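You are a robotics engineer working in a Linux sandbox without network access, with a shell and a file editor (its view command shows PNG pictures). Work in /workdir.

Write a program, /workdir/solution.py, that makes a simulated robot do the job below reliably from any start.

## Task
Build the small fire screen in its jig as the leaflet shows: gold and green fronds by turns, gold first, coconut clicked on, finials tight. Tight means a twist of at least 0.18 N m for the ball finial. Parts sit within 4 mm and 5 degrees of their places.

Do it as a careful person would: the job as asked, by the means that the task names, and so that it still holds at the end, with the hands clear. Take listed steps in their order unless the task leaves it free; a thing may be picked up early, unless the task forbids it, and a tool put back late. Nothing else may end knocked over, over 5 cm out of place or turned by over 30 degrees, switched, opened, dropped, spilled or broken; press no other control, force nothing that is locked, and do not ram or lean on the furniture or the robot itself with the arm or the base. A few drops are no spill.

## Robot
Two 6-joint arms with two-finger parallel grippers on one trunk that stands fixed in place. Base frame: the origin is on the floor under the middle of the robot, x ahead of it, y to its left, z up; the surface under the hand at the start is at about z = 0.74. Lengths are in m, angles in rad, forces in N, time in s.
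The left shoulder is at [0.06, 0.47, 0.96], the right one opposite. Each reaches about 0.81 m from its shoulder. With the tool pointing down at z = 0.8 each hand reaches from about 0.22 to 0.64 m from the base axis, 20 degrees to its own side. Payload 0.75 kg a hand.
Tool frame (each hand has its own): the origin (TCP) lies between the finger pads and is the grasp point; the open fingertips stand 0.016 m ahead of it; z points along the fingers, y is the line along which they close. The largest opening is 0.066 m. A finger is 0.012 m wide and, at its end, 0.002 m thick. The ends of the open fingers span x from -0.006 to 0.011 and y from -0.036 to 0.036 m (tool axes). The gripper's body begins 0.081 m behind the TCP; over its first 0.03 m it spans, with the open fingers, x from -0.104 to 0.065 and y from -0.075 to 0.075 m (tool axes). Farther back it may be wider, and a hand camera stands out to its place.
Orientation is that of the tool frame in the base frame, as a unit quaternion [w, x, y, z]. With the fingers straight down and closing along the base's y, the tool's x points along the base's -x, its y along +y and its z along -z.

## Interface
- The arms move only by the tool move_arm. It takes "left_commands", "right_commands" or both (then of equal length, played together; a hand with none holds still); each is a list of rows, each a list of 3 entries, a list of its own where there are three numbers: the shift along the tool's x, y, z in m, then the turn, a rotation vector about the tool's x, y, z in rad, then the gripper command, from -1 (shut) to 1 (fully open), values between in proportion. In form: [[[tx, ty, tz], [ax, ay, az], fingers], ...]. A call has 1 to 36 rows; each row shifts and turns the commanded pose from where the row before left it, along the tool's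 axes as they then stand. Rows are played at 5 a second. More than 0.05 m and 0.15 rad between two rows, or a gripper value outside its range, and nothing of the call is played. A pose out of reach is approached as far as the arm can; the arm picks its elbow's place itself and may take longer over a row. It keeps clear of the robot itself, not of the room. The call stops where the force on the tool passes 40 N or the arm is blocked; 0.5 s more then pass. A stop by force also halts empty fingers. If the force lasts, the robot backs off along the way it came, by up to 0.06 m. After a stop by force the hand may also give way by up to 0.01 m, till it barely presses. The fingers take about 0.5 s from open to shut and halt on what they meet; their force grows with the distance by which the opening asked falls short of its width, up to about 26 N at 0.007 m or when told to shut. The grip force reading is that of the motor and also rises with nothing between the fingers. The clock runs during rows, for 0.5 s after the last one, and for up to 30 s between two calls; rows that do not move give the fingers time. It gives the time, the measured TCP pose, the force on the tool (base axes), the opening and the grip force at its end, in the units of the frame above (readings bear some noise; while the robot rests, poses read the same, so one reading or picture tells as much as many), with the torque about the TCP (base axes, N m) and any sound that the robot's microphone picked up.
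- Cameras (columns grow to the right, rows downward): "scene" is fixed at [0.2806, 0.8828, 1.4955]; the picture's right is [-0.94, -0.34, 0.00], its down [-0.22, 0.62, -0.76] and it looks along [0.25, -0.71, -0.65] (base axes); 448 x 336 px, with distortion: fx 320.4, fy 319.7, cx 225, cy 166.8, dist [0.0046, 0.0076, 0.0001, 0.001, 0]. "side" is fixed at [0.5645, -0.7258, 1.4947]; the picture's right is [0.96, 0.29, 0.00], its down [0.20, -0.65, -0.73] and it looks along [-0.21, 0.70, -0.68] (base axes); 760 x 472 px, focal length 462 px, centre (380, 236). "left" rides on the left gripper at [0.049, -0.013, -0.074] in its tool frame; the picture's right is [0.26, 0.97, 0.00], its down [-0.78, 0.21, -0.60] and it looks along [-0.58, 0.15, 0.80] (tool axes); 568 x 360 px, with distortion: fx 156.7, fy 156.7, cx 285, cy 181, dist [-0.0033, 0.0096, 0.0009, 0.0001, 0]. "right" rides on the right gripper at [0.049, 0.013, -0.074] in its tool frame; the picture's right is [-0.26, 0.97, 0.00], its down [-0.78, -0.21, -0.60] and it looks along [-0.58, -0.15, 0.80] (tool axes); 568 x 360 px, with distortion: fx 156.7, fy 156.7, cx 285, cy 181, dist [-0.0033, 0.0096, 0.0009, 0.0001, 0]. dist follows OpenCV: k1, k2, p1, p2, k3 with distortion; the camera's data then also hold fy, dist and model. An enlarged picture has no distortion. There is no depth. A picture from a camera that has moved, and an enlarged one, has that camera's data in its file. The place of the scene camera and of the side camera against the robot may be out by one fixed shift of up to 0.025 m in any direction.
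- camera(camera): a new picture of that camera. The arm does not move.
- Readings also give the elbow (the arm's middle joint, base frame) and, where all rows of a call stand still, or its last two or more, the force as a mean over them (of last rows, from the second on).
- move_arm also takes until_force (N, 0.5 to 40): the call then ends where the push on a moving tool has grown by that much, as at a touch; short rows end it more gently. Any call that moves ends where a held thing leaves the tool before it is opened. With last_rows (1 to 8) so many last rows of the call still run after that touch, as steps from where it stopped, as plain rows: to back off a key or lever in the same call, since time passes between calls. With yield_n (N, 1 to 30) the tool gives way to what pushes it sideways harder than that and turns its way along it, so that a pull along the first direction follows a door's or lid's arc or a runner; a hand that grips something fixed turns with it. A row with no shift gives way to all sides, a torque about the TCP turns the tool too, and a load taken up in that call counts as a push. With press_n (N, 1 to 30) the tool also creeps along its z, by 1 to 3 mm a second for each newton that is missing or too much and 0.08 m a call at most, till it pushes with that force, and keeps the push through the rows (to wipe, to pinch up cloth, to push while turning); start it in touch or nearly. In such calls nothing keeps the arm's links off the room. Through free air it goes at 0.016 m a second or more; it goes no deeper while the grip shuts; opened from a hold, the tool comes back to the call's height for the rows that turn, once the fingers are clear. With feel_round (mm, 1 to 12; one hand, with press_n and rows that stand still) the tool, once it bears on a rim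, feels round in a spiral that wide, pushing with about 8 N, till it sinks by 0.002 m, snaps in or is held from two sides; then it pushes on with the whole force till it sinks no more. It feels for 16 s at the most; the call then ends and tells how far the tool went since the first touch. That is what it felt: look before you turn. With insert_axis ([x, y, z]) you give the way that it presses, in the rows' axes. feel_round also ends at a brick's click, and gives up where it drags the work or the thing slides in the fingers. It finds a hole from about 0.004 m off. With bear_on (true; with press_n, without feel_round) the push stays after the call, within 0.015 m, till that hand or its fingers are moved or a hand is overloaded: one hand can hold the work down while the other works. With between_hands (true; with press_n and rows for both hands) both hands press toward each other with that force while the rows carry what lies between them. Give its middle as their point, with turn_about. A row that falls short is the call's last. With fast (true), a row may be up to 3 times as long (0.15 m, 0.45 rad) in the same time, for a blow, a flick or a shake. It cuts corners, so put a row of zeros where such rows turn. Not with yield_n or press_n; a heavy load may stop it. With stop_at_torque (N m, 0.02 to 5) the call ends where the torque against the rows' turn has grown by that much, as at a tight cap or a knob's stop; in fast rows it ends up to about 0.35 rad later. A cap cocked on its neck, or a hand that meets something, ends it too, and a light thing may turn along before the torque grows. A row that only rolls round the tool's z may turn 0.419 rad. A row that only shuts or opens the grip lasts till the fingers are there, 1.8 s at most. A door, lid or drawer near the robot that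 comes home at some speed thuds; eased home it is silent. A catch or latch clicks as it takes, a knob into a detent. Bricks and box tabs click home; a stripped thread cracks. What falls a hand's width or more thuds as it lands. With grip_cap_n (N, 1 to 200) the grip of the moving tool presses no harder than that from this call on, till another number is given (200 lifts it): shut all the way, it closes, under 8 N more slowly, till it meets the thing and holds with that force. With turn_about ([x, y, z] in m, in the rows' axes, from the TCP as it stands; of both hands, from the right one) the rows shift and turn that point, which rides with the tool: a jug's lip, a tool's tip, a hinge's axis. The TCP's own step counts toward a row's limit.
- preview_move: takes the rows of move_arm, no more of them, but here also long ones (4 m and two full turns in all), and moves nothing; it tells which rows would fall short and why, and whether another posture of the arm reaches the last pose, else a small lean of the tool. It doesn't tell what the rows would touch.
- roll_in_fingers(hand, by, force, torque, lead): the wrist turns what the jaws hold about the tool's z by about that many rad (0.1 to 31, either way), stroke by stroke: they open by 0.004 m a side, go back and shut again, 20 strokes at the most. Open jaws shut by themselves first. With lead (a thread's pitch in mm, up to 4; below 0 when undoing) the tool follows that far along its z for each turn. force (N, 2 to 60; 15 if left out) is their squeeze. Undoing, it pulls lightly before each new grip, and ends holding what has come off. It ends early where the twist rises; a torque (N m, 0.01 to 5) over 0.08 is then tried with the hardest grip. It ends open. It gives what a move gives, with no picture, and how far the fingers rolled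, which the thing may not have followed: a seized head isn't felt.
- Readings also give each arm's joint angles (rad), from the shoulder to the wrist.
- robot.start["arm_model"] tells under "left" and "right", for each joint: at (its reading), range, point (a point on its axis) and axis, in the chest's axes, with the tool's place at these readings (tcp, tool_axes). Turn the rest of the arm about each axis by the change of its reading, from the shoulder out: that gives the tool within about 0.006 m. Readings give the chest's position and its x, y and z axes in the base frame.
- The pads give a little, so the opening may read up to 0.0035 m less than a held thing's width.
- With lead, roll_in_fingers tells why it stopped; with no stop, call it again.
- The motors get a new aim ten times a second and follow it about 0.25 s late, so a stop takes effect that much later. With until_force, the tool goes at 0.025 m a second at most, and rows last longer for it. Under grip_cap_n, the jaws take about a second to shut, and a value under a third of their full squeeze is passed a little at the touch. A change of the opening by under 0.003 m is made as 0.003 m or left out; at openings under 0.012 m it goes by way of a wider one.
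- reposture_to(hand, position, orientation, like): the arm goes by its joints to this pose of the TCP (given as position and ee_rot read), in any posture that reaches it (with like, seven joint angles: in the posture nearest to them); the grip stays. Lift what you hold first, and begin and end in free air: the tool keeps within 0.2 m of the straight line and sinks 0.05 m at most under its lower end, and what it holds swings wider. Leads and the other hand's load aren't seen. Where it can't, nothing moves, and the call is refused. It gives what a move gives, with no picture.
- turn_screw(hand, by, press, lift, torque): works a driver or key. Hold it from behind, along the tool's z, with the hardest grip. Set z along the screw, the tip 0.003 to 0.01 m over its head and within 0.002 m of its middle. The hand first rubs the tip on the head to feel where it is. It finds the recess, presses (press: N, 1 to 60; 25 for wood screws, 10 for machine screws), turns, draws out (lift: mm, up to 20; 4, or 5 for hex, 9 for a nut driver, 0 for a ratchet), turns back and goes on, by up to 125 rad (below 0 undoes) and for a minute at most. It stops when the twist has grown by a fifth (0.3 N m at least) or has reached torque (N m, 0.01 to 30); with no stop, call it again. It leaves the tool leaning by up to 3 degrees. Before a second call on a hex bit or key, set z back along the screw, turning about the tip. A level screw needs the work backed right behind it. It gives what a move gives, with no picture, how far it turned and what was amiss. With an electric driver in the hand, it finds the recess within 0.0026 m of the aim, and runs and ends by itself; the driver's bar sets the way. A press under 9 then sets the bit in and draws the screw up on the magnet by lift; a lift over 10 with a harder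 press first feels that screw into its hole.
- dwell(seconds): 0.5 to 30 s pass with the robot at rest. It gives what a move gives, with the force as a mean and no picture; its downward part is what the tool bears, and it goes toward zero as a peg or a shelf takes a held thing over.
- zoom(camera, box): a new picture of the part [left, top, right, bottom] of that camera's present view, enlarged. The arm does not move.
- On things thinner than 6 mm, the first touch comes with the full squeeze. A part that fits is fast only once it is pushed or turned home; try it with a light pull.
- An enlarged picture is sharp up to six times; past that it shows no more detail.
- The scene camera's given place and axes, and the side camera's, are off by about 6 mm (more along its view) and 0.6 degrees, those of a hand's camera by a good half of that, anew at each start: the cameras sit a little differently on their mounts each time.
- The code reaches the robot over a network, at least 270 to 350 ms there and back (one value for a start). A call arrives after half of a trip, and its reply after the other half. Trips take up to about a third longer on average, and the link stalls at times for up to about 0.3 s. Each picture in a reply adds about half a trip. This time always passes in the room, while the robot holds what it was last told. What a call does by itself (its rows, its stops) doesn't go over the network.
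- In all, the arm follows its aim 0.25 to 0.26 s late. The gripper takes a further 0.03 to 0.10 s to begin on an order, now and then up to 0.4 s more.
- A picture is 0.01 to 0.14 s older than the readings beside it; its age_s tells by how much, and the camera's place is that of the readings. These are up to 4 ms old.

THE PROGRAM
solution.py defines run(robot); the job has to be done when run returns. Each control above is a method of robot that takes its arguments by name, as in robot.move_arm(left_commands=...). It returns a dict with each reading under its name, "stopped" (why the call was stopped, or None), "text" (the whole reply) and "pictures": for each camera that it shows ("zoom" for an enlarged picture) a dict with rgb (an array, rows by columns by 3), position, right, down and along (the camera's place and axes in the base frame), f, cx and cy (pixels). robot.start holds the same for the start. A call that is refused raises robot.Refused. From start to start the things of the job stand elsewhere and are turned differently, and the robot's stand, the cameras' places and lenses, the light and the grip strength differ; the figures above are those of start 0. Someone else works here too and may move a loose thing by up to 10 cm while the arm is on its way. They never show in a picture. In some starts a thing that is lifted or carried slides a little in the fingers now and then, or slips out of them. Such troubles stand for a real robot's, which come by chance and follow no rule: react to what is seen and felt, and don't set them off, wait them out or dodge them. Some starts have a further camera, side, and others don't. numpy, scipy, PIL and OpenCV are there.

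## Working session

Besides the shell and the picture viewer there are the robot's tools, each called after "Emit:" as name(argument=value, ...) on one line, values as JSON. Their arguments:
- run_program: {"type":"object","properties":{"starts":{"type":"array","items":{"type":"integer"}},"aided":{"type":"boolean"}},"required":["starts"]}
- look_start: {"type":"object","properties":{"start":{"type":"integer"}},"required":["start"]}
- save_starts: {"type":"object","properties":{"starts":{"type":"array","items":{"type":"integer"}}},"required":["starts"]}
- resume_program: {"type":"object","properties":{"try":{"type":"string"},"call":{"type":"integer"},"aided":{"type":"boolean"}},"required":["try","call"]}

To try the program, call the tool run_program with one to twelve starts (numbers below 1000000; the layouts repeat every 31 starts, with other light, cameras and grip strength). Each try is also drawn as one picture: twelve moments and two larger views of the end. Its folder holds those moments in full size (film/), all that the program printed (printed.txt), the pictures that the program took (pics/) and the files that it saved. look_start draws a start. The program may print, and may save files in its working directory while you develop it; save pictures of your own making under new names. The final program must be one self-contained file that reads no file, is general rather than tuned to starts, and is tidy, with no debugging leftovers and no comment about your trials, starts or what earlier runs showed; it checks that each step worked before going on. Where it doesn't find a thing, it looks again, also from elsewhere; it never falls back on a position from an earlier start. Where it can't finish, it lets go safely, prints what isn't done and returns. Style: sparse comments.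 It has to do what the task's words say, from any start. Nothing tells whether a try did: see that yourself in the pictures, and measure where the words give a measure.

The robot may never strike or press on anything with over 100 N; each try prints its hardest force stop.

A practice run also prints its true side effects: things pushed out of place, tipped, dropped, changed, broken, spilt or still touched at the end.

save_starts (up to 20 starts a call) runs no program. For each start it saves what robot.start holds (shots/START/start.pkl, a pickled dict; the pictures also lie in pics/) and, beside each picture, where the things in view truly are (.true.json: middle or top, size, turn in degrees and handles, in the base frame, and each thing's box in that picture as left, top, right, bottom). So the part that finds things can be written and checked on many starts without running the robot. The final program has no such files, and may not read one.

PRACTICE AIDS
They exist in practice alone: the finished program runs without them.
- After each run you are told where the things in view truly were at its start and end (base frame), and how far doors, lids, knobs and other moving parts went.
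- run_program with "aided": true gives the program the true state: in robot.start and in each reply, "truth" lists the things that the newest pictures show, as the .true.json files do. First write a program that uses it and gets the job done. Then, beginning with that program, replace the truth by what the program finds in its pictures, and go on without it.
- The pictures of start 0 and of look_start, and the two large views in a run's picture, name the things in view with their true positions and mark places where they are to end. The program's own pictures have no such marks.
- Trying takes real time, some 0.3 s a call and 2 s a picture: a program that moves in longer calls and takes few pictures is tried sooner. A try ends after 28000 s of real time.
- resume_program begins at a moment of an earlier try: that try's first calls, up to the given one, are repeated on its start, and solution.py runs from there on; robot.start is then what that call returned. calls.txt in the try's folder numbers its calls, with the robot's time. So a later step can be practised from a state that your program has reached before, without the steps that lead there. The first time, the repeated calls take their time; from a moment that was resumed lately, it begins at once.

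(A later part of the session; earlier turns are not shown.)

```bash
cd /workdir; cat src/l_job.py
```

```text
# ---------------------------------------------------------------- the job

ATTEMPTS = 12
ELBOW_ROOM = Shape([rod(OTHER, 170, 0, 300)])


class Job:
    def __init__(self, robot):
        self.scene = Scene()
        self.arms = [Arm(self.scene.belief, name, robot.start) for name in ('left', 'right')]
        stock(self.scene)
        self.seats, self.planner = leaflet(self.scene.jig), Planner(self.scene, self.arms)
        self.motion = Motion(robot, self.planner)
        self.sight, self.jig_clear = Sight(robot, self.scene, self.motion), False

    def holder(self, part):
        return next((arm for arm in self.arms if arm.held is part), None)

    def loose_parts(self):
        return [b for b in self.scene.bodies if isinstance(b, Part) and b not in [seat.part for seat in self.seats]]

    def coming(self, seats):
        """The solids that will fill these seats."""
        shapes = {b.name: b.shape for b in self.scene.bodies}
        return [(shapes[seat.name], seat.pose(), 0) for seat in seats if not seat.part]

    def require(self, part, *arguments):
        if not self.sight.check(part, *arguments):
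            part.found = False
            raise Trouble(f'the {part.name} is not where it was expected')

    def reach_for(self, part, leg):
        arm, motion, G, planned = leg.arm, self.motion, leg.grip.pose, part.pose
        opening = self.planner.opening(part, planned @ G, leg.grip.width)
        motion.travel(arm, planned @ G @ shift(z=-BACK_OFF), leg.q_from[4], opening)
        self.require(part, (1.5, 1.5))
        T = part.pose @ G
        distance, angle = apart(planned @ G, T)
        if distance > 6 * MM or angle > 8 * DEG:
            raise Trouble(f'the {part.name} has moved')
        motion.glide(arm, [T @ shift(z=-0.75 * BACK_OFF), T @ shift(z=-3 * MM), T])
        motion.home_in(arm, lambda: T)

    def take(self, part, leg, lifting):
        arm, motion, grip = leg.arm, self.motion, leg.grip
        other, host, place = self.arms[1 - self.arms.index(arm)], part.parent, part.local
        handed = other.held is part
        if not handed:
            motion.park(other)
        self.reach_for(part, leg)
        gentle = part.cocks and isinstance(host, Body) and lifting
        motion.set_fingers(arm, 0, 8 if gentle else FULL_GRIP)
        note('grip', part.name, round(arm.width * 1e3, 1), round(grip.width * 1e3, 1))  #dev
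        if not -4.5 * MM < arm.width - grip.width < 2.5 * MM:
            motion.set_fingers(arm, opening_for(max(arm.width, grip.width)))
            motion.glide(arm, [arm.tool.pose @ shift(z=-BACK_OFF)])
            part.shunned.append(grip.pose)
            raise Trouble(f'the fingers missed the {part.name}')
        part.attach(arm.tool, doubt(1, 1, grip.pose))
        if handed:
            self.let_go(other, part)
        arm.held, arm.grip = part, grip
        if lifting and not handed:
            self.lift(part, leg, host, place)
        if gentle:
            motion.set_fingers(arm, 0)
        motion.park(other)

    def lift(self, part, leg, host, place):
        """Draws a part from its host, and puts it back if the host comes along."""
        arm, T, hosts = leg.arm, leg.arm.tool.pose, [host] * isinstance(host, Body)
        lead = part.lead(leg.grip, 3 * DEG * len(hosts))
        self.motion.glide(arm, leg.way_out @ part.pose @ lead @ inv(part.local), 0.005 if hosts else 0.008, push=2 * len(hosts))
        part.found = self.sight.check(part, (3, 2), 2, hosts)
        if host in self.sight.doubted:
            self.motion.glide(arm, [T], 0.005)
            part.put(host, place, doubt(1, 0.7))
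            part.shunned.append(leg.grip.pose)
            self.let_go(arm, part)
            raise Trouble(f'the {part.name} sticks to the {host.name}')
        if not part.found:
            raise Trouble(f'the {part.name} is not seen in the fingers')

    def let_go(self, arm, part):
        arm.held = None
        self.motion.set_fingers(arm, self.planner.opening(part, arm.tool.pose, arm.grip.width))
        self.motion.glide(arm, [arm.tool.pose @ shift(z=-BACK_OFF)])

    def lay_down(self, part, leg):
        arm, motion = leg.arm, self.motion
        motion.travel(arm, leg.way_in[-1] @ leg.target @ inv(part.local), leg.q_to[4])
        self.require(part, (1.5, 1))
        T = leg.target @ inv(part.local)
        motion.glide(arm, [shift(z=8 * MM) @ T, shift(z=-MM) @ T], 0.005)
        part.attach(self.scene.ground, doubt(4, 3, shift(*part.balance)))
        part.laying_cost += 3
        self.let_go(arm, part)
        self.require(part, (2, 2))

    def carry(self, part, seat, legs):
        begun = seat is not None and seat.bears(part)
        for leg in legs:
            if leg.arm.held is not part:
                self.take(part, leg, not begun)
            if leg.kind == 'lay down':
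                return self.lay_down(part, leg)
            if leg.kind == 'hand over':
                self.motion.travel(leg.arm, leg.target @ inv(part.local), leg.q_to[4])
            if leg.kind == 'fit':
                FITTINGS.get(seat.name, Fitting)(self, seat, leg).run(begun)
                seat.part = part

    def regain(self, part):
        """Looks for a part on its host or in the fingers, then anywhere."""
        if self.holder(part) or isinstance(part.parent, Body):
            self.motion.park(*self.arms)
            part.found = True
            part.found = part.known and self.sight.check(part, (3, 2), 3)
        if not part.found and self.holder(part):
            raise Trouble(f'the {part.name} is not seen in the fingers')
        if not part.found:
            self.sight.hunt(part)

    def review(self):
        """Looks again at the racks and fitted parts that a picture has cast doubt on."""
        for body in [b for b in self.scene.bodies if b in self.sight.doubted]:
            seat = next((s for s in self.seats if s.part is body), None)
            self.motion.park(*self.arms)
            note('review', body.name)  #dev
            if not isinstance(body, Part):
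                self.sight.relocate(body)
            elif not self.sight.check(body, (2, 2), 3):
                body.found = False
            if seat and not (body.found and seat.fits(body.pose)):
                seat.part = None
        self.sight.doubted.clear()

    def dare_more(self):
        self.planner.daring = min(self.planner.daring + MM, 3 * MM)

    def set_aside(self, part, coming):
        legs = self.planner.aside(part, coming)
        if not legs:
            self.dare_more()
            raise Trouble(f'no grip moves the {part.name} aside')
        self.carry(part, None, legs)

    def clear_jig(self):
        """Lays the trunk aside if feet and rail would cover it."""
        seat, coming = self.seats[3], self.coming(self.seats[:3])
        trunk = next(b for b in self.scene.bodies if b.name == seat.name)
        if not trunk.known:
            self.regain(trunk)
        clear = 0 if self.holder(trunk) else gap(coming, apply(trunk.pose, trunk.dots)[None], 0, 0.06)[0]
        self.jig_clear = clear > 0.05 or clear > 8 * MM and self.planner.legs(trunk, seat, coming)[0] < 14
        if not self.jig_clear:
            self.set_aside(trunk, coming)

    def unblock(self, part):
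        """Moves the nearest loose neighbour away from a part that no grip reaches."""
        def distance(other):
            return norm((other.middle - part.middle)[:2])
        near = [b for b in self.loose_parts() if b is not part and b.known and b.laying_cost < np.inf and distance(b) < 0.17]
        if near:
            self.planner.daring = 0.0
            self.set_aside(min(near, key=distance), [(ELBOW_ROOM, shift(*part.middle[:2], TABLE_Z), 0), *self.coming(self.seats)])

    def fill(self, seat):
        """Plans and carries out the way of the part that is easiest to bring to a seat."""
        parts = [b for b in self.loose_parts() if b.name == seat.name]
        for arm in self.arms:
            if arm.held and arm.held not in parts:
                self.set_aside(arm.held, self.coming(self.seats))
        parts = [b for b in parts if self.holder(b)] or [b for b in parts if seat.bears(b)] or parts
        for part in parts:
            if not part.known:
                self.regain(part)
        _, legs, part = min([(*self.planner.legs(part, seat), part) for part in parts], key=lambda plan: plan[0])
        if not legs and self.planner.daring > 1.5 * MM and not self.holder(part):
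            self.unblock(part)
        if not legs or legs[-1].kind == 'keep':
            self.dare_more()
        if not legs:
            raise Trouble(f'no grip brings the {seat.name} to its place')
        self.carry(part, seat, legs)

    def next_seat(self):
        return next((seat for seat in self.seats if not seat.part), None)

    def step(self, seat):
        if self.sight.doubted:
            self.review()
        elif not self.jig_clear:
            self.clear_jig()
        else:
            self.fill(seat)
            if not self.next_seat():
                self.motion.park(*self.arms)
                self.sight.inspect([s.part for s in self.seats])
                self.review()

    def build(self):
        self.sight.survey()
        checkpoint('survey')  #dev
        self.assemble()

    def assemble(self):
        attempts = Counter()
        while seat := self.next_seat():
            stage = seat, self.jig_clear
            attempts[stage] += 1
            if attempts[stage] == 1:
                self.planner.daring = 0.0
            try:
                self.step(seat)
            except Trouble as trouble:
                note('TROUBLE', trouble)  #dev
                print(trouble)
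            checkpoint(seat.name if seat.part else '')  #dev
            if attempts[stage] >= ATTEMPTS and not seat.part:
                raise Trouble(f'giving up on the {seat.name}')

    def put_away(self, arm):
        """Lays down what a hand holds; if no good spot is found, it is lowered till it touches."""
        part = arm.held
        part.laying_cost, part.found = 0, True
        with suppress(Trouble):
            self.set_aside(part, [])
        if arm.held:
            height = apply(part.pose, part.shape.corners)[:, 2].min() - TABLE_Z
            with suppress(Trouble):
                self.motion.glide(arm, [shift(z=-height) @ arm.tool.pose], 0.005, until_force=12)
            part.attach(self.scene.ground, 0)
            self.let_go(arm, part)

    def wind_up(self):
        for arm in self.arms:
            with suppress(Trouble):
                if arm.held:
                    self.put_away(arm)
            with suppress(Trouble):
                self.motion.park(arm)
        missing = [seat.name for seat in self.seats if not seat.part]
        print('Not done: ' + ', '.join(missing) if missing else 'The fire screen is built.')


def run(robot):
    job = Job(robot)
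    try:
        job.build()
    except Trouble as trouble:
        print(trouble)
    job.wind_up()
```

```bash
cd /workdir; cat src/k_fitting.py src/j_sight.py
```

```text
# ---------------------------------------------------------------- fitting

HOVER = 3 * MM
SNUG, TIGHT = 0.12, 0.19  # N m
LEANS = np.arange(-4, 10.1, 0.25) * DEG


class Fitting:
    """Slides the part that an arm holds into its seat."""

    def __init__(self, job, seat, leg):
        self.job, self.motion, self.seat, self.arm, self.part = job, job.motion, seat, leg.arm, leg.arm.held
        self.hosts, self.bend = [host.part for host in seat.hosts], np.sign(leg.q_to[4])
        self.spin = pose(rz(yaw_of(inv(seat.pose()) @ leg.target)))

    @property
    def height(self):
        return self.seat.misfit(self.part.pose)[0]

    def tool_for(self, M):
        """The tool pose that gives the part this pose, leaning no more than reach and an overloaded shoulder demand."""
        arm, height = self.arm, self.seat.misfit(M)[0]
        lead = self.part.lead(arm.grip, -4.5 * DEG * np.clip((self.seat.depth - height) / 0.012, 0, 1))
        T = pose(ry(-LEANS) @ M[:3, :3], M[:3, 3]) @ self.spin @ lead @ inv(self.part.local)
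        q = arm.solve(T, self.bend)
        reserve = 1.5 * DEG * arm.overloaded(q[LEANS == 0]) * np.clip(height / self.seat.depth, 0, 1)
        rise = arm.overloaded(arm.q) * np.maximum(arm.q[1] - q[:, 1], 0)
        k = np.argmin(np.abs(LEANS - reserve) + 3 * rise + 3 * np.maximum(0.02 - leeway(q), 0))
        if LEANS[k]: note('    lean', round(LEANS[k] / DEG, 2), arm.overloaded(q[k]), q[k])  #dev
        return T[k]

    def tool_at(self, height):
        return self.tool_for(self.seat.pose(height))

    def look(self, slack, count=2, around=()):
        self.job.require(self.part, slack, count, self.hosts, around)

    def seated(self, within=None):
        note('  misfit', np.array(self.seat.misfit(self.part.pose)) / (MM, MM, DEG), miss(self.part.pose, self.seat.pose() @ self.spin))  #dev
        return self.seat.fits(self.part.pose, within)

    def run(self, begun):
        seat = self.seat
        seat.visits = seat.visits + 1 if begun else 1
        if not begun:
            self.arrive()
        for attempt in range(3):
            if attempt or not begun:
                self.hover()
            if self.enter() or self.seated(max(seat.depth / 2, seat.depth - 0.014)):
                return self.finish()
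            for height in np.arange(self.height, seat.depth + HOVER, 7 * MM):
                self.motion.glide(self.arm, [self.tool_at(height + 7 * MM)], 0.005, push=3)
        raise Trouble(f'the {self.part.name} does not go in')

    def arrive(self):
        seat, moves = self.seat, self.seat.approach()
        self.motion.travel(self.arm, self.tool_for(moves[-1] @ seat.pose()), self.bend)
        for stretch in [moves[2:-1], moves[:2]] if len(moves) > 1 else [moves[:0]]:
            self.look((1.5, 1), 3, [seat.pose() @ self.spin])
            if len(stretch):
                self.motion.glide(self.arm, [self.tool_for(move @ seat.pose()) for move in stretch[::-1]])
                self.arm.settle(0.35)

    def hover(self):
        arm, seat = self.arm, self.seat
        self.motion.glide(arm, [self.tool_at(seat.depth + k * HOVER) for k in (2, 1)])
        arm.settle(0.5)
        self.look((0.5, 0.3), 2, [seat.pose(seat.depth - 0.01) @ self.spin])
        self.motion.home_in(arm, lambda: self.tool_at(seat.depth + HOVER), self.part.local[:3, 3])

    def shake(self, force):
        keyed, M = len(self.seat.spins) == len(self.hosts) == 1, self.seat.pose(self.height - MM)
        shakes = [pose(rz(3 * DEG * np.sin(1.5 * a) * keyed), 1.5 * MM * rz(a) @ EX) for a in np.linspace(0, 4 * np.pi, 13)]
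        self.motion.glide(self.arm, M @ np.array(shakes + [np.eye(4)]) @ inv(M) @ self.tool_for(M), 0.005, push=-force)

    def enter(self):
        arm, depth, stalls = self.arm, self.seat.depth, 0
        for _ in range(14):
            before = self.height
            sunk = max(depth - before, 0)
            if stalls:
                self.shake(2 + 3 * stalls)
            else:
                self.motion.glide(arm, [self.tool_at(max(depth - 1.5 * sunk - 5 * MM, 0))], 0.005, push=-3 * (sunk > 2 * MM))
            note('  level', stalls, round(self.height * 1e3, 1))  #dev
            stalls = stalls + 1 if before - self.height < min(3 * MM, 0.5 * before) else 0
            if self.height < MM + 2 * MM * stalls or stalls > 1:
                self.motion.glide(arm, [self.tool_at(self.height)])
                self.look((1.5, 1))
                if self.seated((1.5 + 0.7 * stalls + 2 * self.part.cocks) * MM):
                    return True
                if stalls > 2 or self.height < 0:
                    break
        return False

    def release(self):
        self.part.attach(self.hosts[0], doubt(1, 0.7))
        self.arm.held, self.part.sunk, self.part.wobble = None, self.seat.depth, doubt(0.3, 0.15)

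    def finish(self):
        self.release()
        self.job.let_go(self.arm, self.part)
        self.look((1, 0.7))
        if not self.seated():
            raise Trouble(f'the {self.part.name} does not sit in its place')


class Clicking(Fitting):
    def enter(self):
        self.motion.heard = ''
        self.motion.glide(self.arm, [self.tool_at(self.seat.depth - 4 * MM)], 0.005)
        self.shake(3)
        for force in (8, 14, 20, 26, 31):
            if 'click' not in self.motion.heard:
                self.motion.press(self.arm, force)
        self.motion.press(self.arm, 0)
        self.look((2, 1))
        return self.seated(2.5 * MM) and 'click' in self.motion.heard


class Screwing(Fitting):
    """Sets a finial on its thread and turns it stroke by stroke, the hand circling about the upright's axis."""

    def arc(self, T):
        """The turns about the seat's axis that the hand can make from this pose, in clockwise order."""
        arm, M, angles = self.arm, self.seat.pose(), np.arange(120, -121, -6) * DEG
        poses = M @ pose(rz(angles)) @ inv(M) @ T
        q, solids = arm.solve(poses, self.bend), self.job.planner.solids(self.part)
        clear = hand_gap(solids, poses[:, None], np.full(len(q), opening_for(arm.grip.width)), 0.01)
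        clear = np.minimum(clear, gap(solids, *arm_balls(*arm.links(q)[:2]), 0.01))
        free = leeway(arm.solve(np.array([poses, shift(z=0.02) @ poses, poses @ shift(z=-BACK_OFF)]), self.bend)).min(0)
        good = (free > 0.05) & (clear > 4 * MM) & (np.abs(np.gradient(q, axis=0)).max(1) < 0.4) | (angles == 0)
        stretch = np.cumsum(~good)
        return angles[good & (stretch == stretch[angles == 0])]

    def circle(self, angles, height):
        return self.seat.pose(height) @ pose(rz(angles)) @ self.grasp

    def hover(self):
        self.grasp = self.spin @ inv(self.part.local)
        angles = self.arc(self.circle(0, 0))
        self.motion.glide(self.arm, self.circle(angles[angles >= 0][::-1], self.seat.depth + 3 * HOVER))
        self.spin = pose(rz(angles[0])) @ self.spin
        super().hover()

    def enter(self):
        if self.height > self.seat.depth + MM:
            self.motion.glide(self.arm, [self.tool_at(self.seat.depth - 4 * MM)], 0.005)
            self.shake(3)
            self.look((1.5, 1))
        return self.seated(self.seat.depth + MM)

    def stroke(self, angles, **options):
        """Turns the finial through these angles and goes back with open fingers; true if the twist stopped it."""
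        arm, motion = self.arm, self.motion
        if not arm.held:
            motion.home_in(arm, lambda: self.circle(angles[0], self.height))
            motion.set_fingers(arm, 0)
        try:
            reply = motion.glide(arm, self.circle(angles, self.height), push=-4, **options)
            note('stroke', len(angles) * 6 - 6, options, round(arm.width * 1e3, 1), reply[arm.name + '_gripper_force'], reply[arm.name + '_wrist_torque'][2], bool(reply['stopped']))  #dev
        finally:
            if arm.held:
                self.release()
            motion.set_fingers(arm, opening_for(arm.grip.width))
        poses = self.circle(self.angles, self.height)
        motion.glide(arm, poses[norm(rotvec(inv(poses) @ arm.tool.pose)).argmin()::-1])
        arm.settle(0.35)
        return bool(reply['stopped'])

    def run_down(self):
        """Turns the finial till it bears on the rail."""
        angles = self.angles[self.angles <= 0]
        for k in range(int(20 * np.pi / max(np.ptp(self.angles), 1))):
            snug, angles = self.stroke(angles, stop_at_torque=SNUG), self.angles
            if snug or k % 4 == 0:
                self.look((1, 1.2))
                if not self.seated(self.seat.depth + MM):
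                    return False
                if snug and self.height < 2.5 * MM:
                    return True
        return False

    def finish(self):
        self.grasp = self.spin @ inv(self.part.local)
        self.angles = self.arc(self.circle(0, 0))
        snug = self.run_down()
        tight = snug and any(self.stroke(self.angles[:7], stop_at_torque=TIGHT) for _ in range(3))
        if snug:
            self.stroke(self.angles[:7])  # a stop makes the wrist spring back, so the last stroke has none
        self.job.let_go(self.arm, self.part)
        if not snug:
            raise Trouble('the finial does not run down its thread')
        if not tight:
            note('TROUBLE not tight')  #dev
            print('the fingers slip on a finial before its twist is confirmed')


FITTINGS = {'coconut': Clicking, 'finial': Screwing}
# ---------------------------------------------------------------- looking

class Sight:
    """Takes pictures and keeps the scene in step with them."""

    def __init__(self, robot, scene, motion):
        self.robot, self.scene, self.motion, self.arms = robot, scene, motion, motion.arms
        self.lenses, self.hands, self.doubted = {}, {arm.name: arm for arm in self.arms}, set()
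        for name, picture in robot.start['pictures'].items():
            slot = None if name in self.hands else scene.belief.add(camera_pose(picture), doubt(0.6, 14))
            self.lenses[name] = View(picture, name, Frame(scene.belief, None, slot), [])

    def frame(self, camera):
        return self.hands[camera].camera if camera in self.hands else self.lenses[camera].frame

    def robot_solids(self):
        return [solid for arm in self.arms for solid in arm.solids]

    def picture(self, camera, X=None):
        """A picture, enlarged to frame the points X if they are given."""
        lens, frame = self.lenses[camera], self.frame(camera)
        uv = np.array([(0, 0), lens.size]) if X is None else np.clip(lens.project(apply(inv(frame.pose), X)), 0, lens.size)
        half = np.clip((np.ptp(uv, axis=0) / lens.size).max() / 2, 1 / 12, 1 / 2) * lens.size
        middle = np.clip((uv.min(0) + uv.max(0)) / 2, half, lens.size - half)
        reply = self.robot.zoom(camera=camera, box=[int(round(v)) for v in (*(middle - half), *(middle + half))])
        view = View(reply['pictures']['zoom'], camera, frame, self.robot_solids())
        view.cast = lens.cast
        for arm in self.arms:
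            arm.pictured = True
        return view

    def visible(self, camera, body):
        """The share of a body that nothing else hides from a camera."""
        lens, C, X = self.lenses[camera], self.frame(camera).pose, apply(body.pose, body.dots)
        others = as_solids([b for b in self.scene.known() if b is not body] + self.robot_solids())
        clear = first_hits(others, C[:3, 3], unit(X - C[:3, 3]))[0] > norm(X - C[:3, 3])
        return np.mean(clear & lens.inside(lens.project(apply(inv(C), X))))

    def best_cameras(self, body):
        """The cameras that see a body, each next one adding the most to those before it."""
        gains, known, order = {}, 0.03 * np.eye(3), []
        for camera, lens in self.lenses.items():
            share, line = self.visible(camera, body), body.middle - self.frame(camera).pose[:3, 3]
            if share > 0.15:
                gains[camera] = share ** 2 * (np.eye(3) - np.outer(unit(line), unit(line))) / (1 + 400 * norm(line) / lens.f)
        while gains:
            order.append(max(gains, key=lambda c: np.linalg.det(known + gains[c])))
            known = known + gains.pop(order[-1])
        return order

    def close_ups(self, cameras, X, margin):
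        X = (X[:, None] + margin * np.concatenate([np.eye(3), -np.eye(3)])).reshape(-1, 3)
        return [self.picture(camera, X) for camera in cameras]

    def check(self, part, slack, count=2, hosts=(), around=()):
        """Measures a part anew, which may have shifted by slack (degrees, mm); false if it is not seen there."""
        scene, bodies, cameras, views = self.scene, [part], self.best_cameras(part), []
        X = np.concatenate([apply(M, part.dots) for M in (part.pose, *around)])
        if isinstance(part.parent, Body):
            hosts = [*hosts, part.parent]
        elif not hosts:
            fixtures = [b for b in scene.known() if not isinstance(b, Part)]
            hosts = sorted(fixtures, key=lambda b: norm(b.middle - part.middle))[:2]
        for host in hosts:
            while isinstance(host, Body) and host not in bodies:
                host.loosen(host.wobble)
                bodies, host = bodies + [host], host.parent
        bodies += [f for arm in self.arms for f in arm.fingers if norm(arm.tool.pose[:3, 3] - part.middle) < 0.2]
        state, trials, arm = scene.belief.state(), [], next((arm for arm in self.arms if arm.held is part), None)

        def attempt(start, *widths):
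            scene.belief.restore(state)
            scene.belief.values[part.slot] = start @ part.local
            for k in widths:
                part.loosen(k ** 2 * doubt(*slack, shift(*part.balance)))
                matches = scene.fit(views, bodies, 24 * k)
            show(scene, views, part, matches, state)  #dev
            share, length = matches[part]
            trials.append((share * (length > 80), scene.belief.state(), matches))
            return trials[-1][0] > 0.7

        views += self.close_ups(cameras[:count], X, 0.015)
        if not attempt(np.eye(4), 1):
            views += self.close_ups(cameras[count:], X, 0.03)
            trials.clear()
            pivots = [turn_about(a * DEG * EY, 8 * MM * EZ) for a in ((0, 15, -15, 35, -35, 60, -60) if arm else (0,))]
            any(attempt(*start) for start in [(np.eye(4), 1)] + [(pivot, 4, 1) for pivot in pivots])
        share, outcome, matches = max(trials, key=lambda trial: trial[0])
        scene.belief.restore(outcome if share > 0.55 else state)
        self.cast_doubt({b: m for b, m in matches.items() if b is not part})
        return share > 0.55

    def cast_doubt(self, matches):
        self.doubted |= {b for b, (share, length) in matches.items()
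                         if isinstance(b, Body) and b.name not in ('jig', 'easel') and share < 0.42 and length > 300}

    def inspect(self, parts):
        """Looks over the whole of what is built."""
        X = np.concatenate([apply(part.pose, part.dots) for part in parts])
        for part in parts:
            part.loosen(9 * part.wobble)
        matches = self.scene.fit(self.close_ups(self.lenses, X, 0.02), [self.scene.jig, *parts])
        note('inspect', [round(float(m[0]), 2) for m in matches.values()])  #dev
        self.cast_doubt(matches)

    def tour(self):
        """Pictures of the whole table from the hands' lookouts and the fixed cameras."""
        views = []
        for poses in zip(*[lookouts(arm.side) for arm in self.arms]):
            self.motion.sweep([arm.solve(T, 1) for arm, T in zip(self.arms, poses)])
            views += [self.picture(camera) for camera in self.hands]
        return views + [self.picture(camera) for camera in self.lenses if camera not in self.hands]

    def search(self, body, clues):
        """Looks closely at the places where the clues suggest that a loose thing lies."""
        scene, body.found = self.scene, False
        for M, _ in scene.guesses(body, clues):
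            body.put(scene.ground, M, 0)
            views = self.close_ups(self.best_cameras(body)[:3], body.middle[None], body.shape.reach + 0.03)
            if views:
                scene.find(body, scene.clues(views), 0.65, 150, [shift(*body.middle[:2], TABLE_Z) if body.stands else M])
            if body.found:
                for c in clues:
                    c.add(as_solids([body]))
                return

    def areas(self, spots, radius):
        """Enlarged pictures of these stretches of the table, from each camera that faces them."""
        return [view for spot in spots for camera, lens in self.lenses.items()
                if lens.inside(lens.project(apply(inv(self.frame(camera).pose), spot)))
                for view in self.close_ups([camera], spot + radius * np.array([EX, EY, -EX, -EY]), 0.03)]

    def relocate(self, rack):
        """Finds a rack that may have been shifted."""
        state, rack.found = self.scene.belief.state(), False
        self.search(rack, self.scene.clues(self.areas([np.append(rack.middle[:2], TABLE_Z)], 0.26)))
        if not rack.found:
            self.scene.belief.restore(state)
        rack.found = True

    def hunt(self, part):
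        """Seeks a lost part near its last place, then all over the table, then from other sides."""
        scene, last = self.scene, np.append(part.middle[:2], TABLE_Z)
        table = apply(scene.jig.pose, [(x, y, 0) for x in (-0.17, 0.07) for y in (-0.5, -0.25, 0, 0.25, 0.5)])
        part.found = False
        for stage in range(0 if in_workspace(last) else 1, 4):
            for arm in self.arms:
                if stage < 2 or arm.held:
                    self.motion.park(arm)
                else:
                    self.motion.travel(arm, lookouts(arm.side)[stage - 2])
            self.search(part, scene.clues(self.areas(table if stage else [last], max(0.14, part.shape.reach + 0.05))))
            if part.found:
                return
        raise Trouble(f'the {part.name} cannot be found')

    def survey(self):
        """Calibrates cameras and arms, and finds everything on the table."""
        scene = self.scene
        self.motion.sweep([arm.q - (0, 0.25, 0, 0, 0, 0) for arm in self.arms], 1)
        views = self.tour()
        for camera, lens in self.lenses.items():
            own = [view for view in views if view.camera == camera]
            lens.cast = colour_cast(np.concatenate([table_pixels(view) for view in own]))
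            for view in own:
                view.cast = lens.cast
            for view in own[:3] if camera in self.hands else ():
                scene.fit([view], [f for f in view.robot if f.parent is view.frame.parent and f.shape in FINGERS])
        fixtures = [b for b in scene.bodies if not isinstance(b, Part)]
        scene.register(views, fixtures[:2])
        clues = scene.clues(views)
        for body in fixtures:
            if not body.found:
                scene.find(body, clues, 0.35 if body.name == 'easel' else 0.55, 500)
        state = scene.belief.state()
        matches = scene.fit(views, scene.known(), shrink=0.1)
        scene.belief.restore(state)
        note('survey', {b.name: round(float(m[0]), 2) for b, m in matches.items()})  #dev
        for body, (share, _) in matches.items():
            body.found = share > 0.3
        for part in scene.bodies:
            if isinstance(part, Part) and not part.known:
                self.search(part, clues)
```

```bash
cd /workdir; cat src/h_kit.py src/i_motion.py
```

```text
# ---------------------------------------------------------------- the kit

FROND_KINDS = 'drooping', 'arching', 'rising', 'upright'
SPINDLE_Y, TRUNK_TOP, SPINDLE_TOP, HUB = 29.9, 98.7, 170.4, 8.0


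def at(x=0.0, y=0.0, z=0.0, R=np.eye(3)):
    return pose(R, np.array([x, y, z]) * MM)


def about(*azimuths):
    return [a + half for a in azimuths for half in (0, 180)]


def foot_holds():
    return [(at(z=70), 12.8, AROUND, (2, 10), 0), (at(z=83), 12.8, AROUND, (2, 10), 0.4), (at(z=38), 23.8, AROUND, (8,), 0.5),
            *[(at(x, 0, 26), 7.6, (0, 180), (9,), 1) for x in (-30, 30)]]


def rail_holds():
    return [(at(0, y, 12.1, rx(90 * DEG)), 21.8, about(*range(54, 127, 12)), (2, 7), abs(y) / 100) for y in range(-75, 76, 15)]


def trunk_holds():
    flats = about(0, 15, 75, 90, 105, 165)
    stations = [(0, 8, 2, 22.5), (1.3, 20, 11, 22.2), (7.6, 40, 21, 21.2), (16.6, 60, 28, 20.4), (27.2, 80, 23, 19.4)]
    return [*[(at(0, y, z, rx(-lean * DEG)), width, AROUND, (4, 11), 0) for y, z, lean, width in stations],
            (at(z=-16), 10.2, flats, (11,), 2),
            *[(at(0, SPINDLE_Y, z), 7.2, flats, (10,), 2) for z in (108, 125)]]


def frond_holds(kind, side):
    rib = spline(FROND_RIBS[kind], 9)[:, :3] * (1, side, 1)
    holds = [(at(z=HUB - 1.2), 20.8, about(*range(50, 131, 10)), (10,), 0), (at(z=HUB / 2, R=rx(90 * DEG)), HUB, (0, 180), (8, 13), 2)]
    for k in range(1, 6):
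        along = unit(rib[k + 1] - rib[k - 1])
        across = unit(cross(EX, along))
        holds.append((at(*rib[k], np.column_stack([across, cross(along, across), along])), 5, (0, 180), (6,), 4 + 0.6 * k))
    return holds


def upright_holds():
    return [(at(z=z), 21.6, AROUND, (2,), abs(z - 110) / 200) for z in (50, 90, 130, 180)]


def panel_holds():
    return [(at(x, 0, 198.4), 4.8, (0, 180), (0, 7), abs(x) / 100) for x in (-140, -30, -20, -10, 0, 10, 20, 30, 140)]


class Seat:
    """A place in the screen: what goes there, on which hosts, and how far it slides down to get there."""
    most_visits = 3

    def __init__(self, name, hosts, offset, symmetry, depth):
        self.name, self.hosts, self.offset, self.depth, self.part = name, hosts, offset, depth * MM, None
        self.spins, self.visits = pose(rz(np.arange(symmetry) * 2 * np.pi / symmetry)), 0

    def pose(self, height=0.0):
        ends = [(host.part.pose if host.part else host.pose()) @ self.offset @ shift(z=height) for host in self.hosts]
        if len(ends) == 1:
            return ends[0]
        left, right = (M[:3, 3] for M in ends)
        y = unit(left - right)
        x = unit(cross(y, EZ))
        return pose(np.column_stack([x, y, cross(x, y)]), (left + right) / 2)

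    def targets(self):
        return self.pose() @ self.spins

    def approach(self):
        """Moves of the seated part to the poses by which it comes, the nearest first."""
        return np.array([shift(-8 * MM * (len(self.hosts) - 1), 0, self.depth + 10 * MM)])

    def way(self):
        """All moves of the seated part that the hand must be able to make."""
        return np.concatenate([upward(self.depth + 3 * MM), self.approach()])

    def misfit(self, M):
        """Height of a pose above the seat, its distance from the seat's axis, and its turn."""
        D = inv(self.pose()) @ M
        return D[2, 3], norm(D[:2, 3]), tilt_of(D) if len(self.spins) > 2 else norm(rotvec(D @ self.spins)).min()

    def fits(self, M, within=None):
        """Whether a pose is in line with the seat and no higher above it than within, or than pictures can tell."""
        height, aside, turn = self.misfit(M)
        return height < (within or (5.5 if 'frond' in self.name else 3.5) * MM) and aside < 3.5 * MM and turn < 11 * DEG

    def bears(self, part):
        """Whether a part has been left partway in, and is better pushed on than drawn out."""
        return part.known and isinstance(part.parent, Body) and self.visits < self.most_visits and self.fits(part.pose, self.depth + MM)


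class PanelSeat(Seat):
    def targets(self):
        """The panel may lean toward the robot where the arm would not reach otherwise."""
        return np.concatenate([self.pose() @ pose(rx(-lean * DEG)) @ self.spins for lean in range(10)])

    def approach(self):
        """The panel slides in between the left upright and the tree, and then turns into line."""
        pivot = apply(self.pose(), 0.04 * EX)
        turns = [shift(z=self.depth + lift * MM) @ turn_about(yaw * DEG * EZ, pivot) for yaw, lift in ((7, 9), (20, 35))]
        return np.array(turns + [pose(p=rz(20 * DEG) @ EY * d) @ turns[-1] for d in (0.05, 0.12, 0.2, 0.31)])


class FinialSeat(Seat):
    most_visits = np.inf

    def way(self):
        strokes = [turn_about(a * DEG * EZ, self.pose()[:3, 3]) for a in (18, 36, 18, 0, -18, -36)]
        return np.concatenate([super().way(), strokes])


def stock(scene):
    """Adds fixtures and parts to the scene, the racked ones in their places on the racks."""
    def fixture(name, lofts):
        scene.bodies.append(Body(scene.belief, name, Shape(lofts)))
        return scene.bodies[-1]

    def part(name, lofts, weight, holds, rack=None, place=None, sunk=0, stands=False):
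        new = Part(scene.belief, name, Shape(lofts), weight, holds, stands)
        if rack:
            new.put(rack, place, doubt(0.4, 0.3))
            new.found, new.sunk = True, sunk * MM
        scene.bodies.append(new)

    rack = fixture('rail rack', rail_rack_shape())
    scene.jig = fixture('jig', jig_shape())
    part('socketed rail', socketed_rail_shape(), 4.2, rail_holds(), rack, at(45, 0, 35), 33)
    part('plain rail', plain_rail_shape(), 3.1, rail_holds(), rack, at(-45, 0, 35), 33)
    for colour, side, lofts in (('green', -1, green_rack_shape()), ('gold', 1, gold_rack_shape())):
        rack = fixture(colour + ' rack', lofts)
        for kind, (x, z) in enumerate(FROND_POSTS):
            place = at(x, 0, z + 0.4, rx(-side * 2.5 * DEG))
            part(f'{FROND_KINDS[kind]} {colour} frond', frond_shape(kind, side), 0.2, frond_holds(kind, side), rack, place, 13)
    rack = fixture('foot rack', foot_rack_shape())
    for x, y in UPRIGHT_PEGS:
        part('upright', upright_shape(), 2.0, upright_holds(), rack, at(x, y, 18), 22, stands=True)
    part('panel', panel_shape(), 5.8, panel_holds(), fixture('panel rack', panel_rack_shape()), at(z=18), 37)
    fixture('easel', easel_shape())
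    part('trunk', trunk_shape(), 1.4, trunk_holds())
    for _ in range(2):
        part('foot', foot_shape(), 2.4, foot_holds())
    for _ in range(2):
        part('finial', finial_shape(), 0.4, [(at(z=27.6), 26.6, AROUND, (4,), 0)], stands=True)
    part('coconut', coconut_shape(), 0.2, [(at(z=15), 22, AROUND, (6, 11), 0)], stands=True)


def leaflet(jig):
    """The seats in the order of assembly."""
    base = Seat('jig', [], None, 1, 0)
    base.part = jig
    feet = [Seat('foot', [base], at(0, y, 8.6), 2, 22) for y in (160, -160)]
    rail = Seat('socketed rail', feet, at(z=44.2), 1, 50)
    trunk = Seat('trunk', [rail], at(-42.1, -88, 28.8), 1, 27)
    names = [f'{kind} {colour} frond' for kind in FROND_KINDS for colour in ('gold', 'green')] + ['coconut']
    heights = TRUNK_TOP + HUB * np.arange(9)
    tree = [Seat(name, [trunk], at(0, SPINDLE_Y, z), 18 if name == 'coconut' else 1, SPINDLE_TOP - z)
            for name, z in zip(names, heights)]
    uprights = [Seat('upright', [foot], at(z=68.4), 18, 26) for foot in feet]
    panel = PanelSeat('panel', [rail], at(z=22.4, R=rz(90 * DEG)), 2, 20)
    top = Seat('plain rail', uprights, at(z=201.4), 2, 34)
    finials = [FinialSeat('finial', [upright], at(z=227.5), 18, 8) for upright in uprights]
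    return [*feet, rail, trunk, *tree, *uprights, panel, top, *finials]
# ---------------------------------------------------------------- moving

def aim(place, heading, pitch, roll=0):
    return pose(rz(heading * DEG) @ ry(np.pi - pitch * DEG) @ rz(roll * DEG), place)


def lookouts(side):
    """Tool poses from which a hand's camera covers its half of the table; the last one is where it rests."""
    return [aim((0.30, 0.20 * side, 1.15), -20 * side, 20), aim((0.50, 0.30 * side, 1.15), -20 * side, 20, 140 * side),
            aim((0.46, 0.56 * side, 1.12), -60 * side, 25), aim((0.36, 0.55 * side, 1.15), 0, 15),
            aim((0.24, 0.36 * side, 1.10), -45 * side, 45)]


def apart(A, B):
    """Distance and angle between two poses."""
    D = inv(A) @ B
    return norm(D[:3, 3]), norm(rotvec(D))


class Motion:
    def __init__(self, robot, planner):
        self.robot, self.planner, self.arms, self.heard = robot, planner, planner.arms, ''

    def call(self, control, **arguments):
        try:
            reply = control(**arguments)
        except self.robot.Refused as refusal:
            raise Trouble(f'a move was refused: {refusal}')
        for arm in self.arms:
            arm.read(reply)
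            if arm.held and arm.width < max(1.5 * MM, arm.grip.width - 0.018):
                arm.held.attach(self.planner.scene.ground, 0)
                arm.held.found, arm.held, reply['stopped'] = False, None, f'the {arm.held.name} slipped out'
        self.heard += reply['text']
        return reply

    def play(self, paths, opening=None, **options):
        """Plays joint paths of one or both arms; the fingers go to the opening halfway through."""
        count = max(map(len, paths.values()))
        for first in range(0, count, 36):
            steps = range(first, min(first + 36, count))
            rows = {arm.name + '_commands': arm.rows([path[min(k, len(path) - 1)] for k in steps],
                                                     [arm.opening if opening is None or k < count // 2 else opening for k in steps])
                    for arm, path in paths.items()}
            reply = self.call(self.robot.move_arm, **rows, **options)
            if reply['stopped']:
                for arm in paths:
                    arm.push = np.zeros(6)
                    arm.settle(1)
                if options and 'torque' in reply['stopped']:
                    break
                raise Trouble(f'a move was stopped: {reply["stopped"]}')
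        track(paths, reply)  #dev
        return reply

    def sweep(self, goals, trust=0.5):
        """Takes both arms straight to these joint angles, high above the table."""
        self.play({arm: paced([arm.q, q], 0.04) for arm, q in zip(self.arms, goals)})
        for arm in self.arms:
            arm.settle(trust)

    def travel(self, arm, T, bend=1, opening=None):
        goal, path = arm.solve(T, np.sign(bend)), []
        if leeway(goal) < -0.02:
            raise Trouble(f'the {arm.name} arm does not reach')
        corners = self.planner.route(arm, goal, max(arm.width, opening or 0))
        for a, b in zip(corners, corners[1:]):
            if a[4] * b[4] > 0:
                path += paced([a, b], 0.03 if arm.held else 0.04)
                continue
            if path:
                self.play({arm: path})
            M, path = arm_links(b)[2], [b]
            self.call(self.robot.reposture_to, hand=arm.name, position=(M[:3, 3] + arm.shoulder).tolist(),
                      orientation=np.roll(Rotation.from_matrix(M[:3, :3]).as_quat(), 1).tolist(),
                      like=np.insert(b * arm.signs, 2, 0).tolist())
            arm.settle(1)
        self.play({arm: path}, opening)
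        note('travel', arm.name, len(corners), len(path), miss(arm.tool.pose, T), arm.q)  #dev
        arm.settle(0.35)

    def line(self, arm, poses, pace):
        steps, last = [], arm.tool.pose
        for T in poses:
            distance, angle = apart(last, T)
            count = int(max(distance / pace, angle / min(0.11, 10 * pace))) + 1
            steps += [blend(last, T, (k + 1) / count) for k in range(count)]
            last = T
        path = arm.solve(np.array(steps))
        if leeway(path).min() < -0.06 or np.abs(np.diff([arm.q, *path], axis=0)).max() > 0.8:
            raise Trouble(f'the {arm.name} arm cannot follow a straight line')
        return [*path, path[-1]]

    def glide(self, arm, poses, pace=0.012, push=0.0, **options):
        """Moves the tool along straight lines through these poses, pushing upward by so many newtons."""
        path = self.line(arm, poses, pace)
        arm.push[5] = push
        reply = self.play({arm: path}, **options)
        arm.push[5] = 0
        note('  glide', push, miss(arm.tool.pose, poses[-1]), np.array(reply[arm.name + '_wrist_force']), np.array(reply[arm.name + '_wrist_torque']), sounds(reply))  #dev
        return reply

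    def press(self, arm, force):
        """Bears down with this force where the tool stands."""
        arm.sense = np.clip(joint_torques(joint_twists(arm.q), arm_links(arm.q)[2][:3, 3], -20 * EZ), -1, 1)
        arm.push[5] = -force
        reply = self.play({arm: [arm.q] * 4})
        note('  press', force, arm.tool.pose[:3, 3] * 1e3, np.array(reply[arm.name + '_wrist_force']), sounds(reply))  #dev
        arm.push[5] = 0
        return reply

    def home_in(self, arm, goal, point=np.zeros(3)):
        """Brings a point that rides on the free tool close to where it is with the tool at goal()."""
        for _ in range(3):
            T = goal()
            if norm(apply(arm.tool.pose, point) - apply(T, point)) < 1.8 * MM and apart(arm.tool.pose, T)[1] < 1.5 * DEG:
                return
            self.glide(arm, [T])
            arm.settle(0.5)

    def set_fingers(self, arm, opening, force=FULL_GRIP):
        row, arm.opening = [[0, 0, 0], [0, 0, 0], float(2 * min(opening, WIDE_OPEN) / WIDE_OPEN - 1)], opening
        return self.call(self.robot.move_arm, grip_cap_n=force, **{arm.name + '_commands': [row, row]})

    def park(self, *arms):
        for arm in arms:
            T = lookouts(arm.side)[-1]
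            if np.abs(arm.q - arm.solve(T, 1)).max() > 0.15:
                self.travel(arm, T, opening=None if arm.held else WIDE_OPEN)
```

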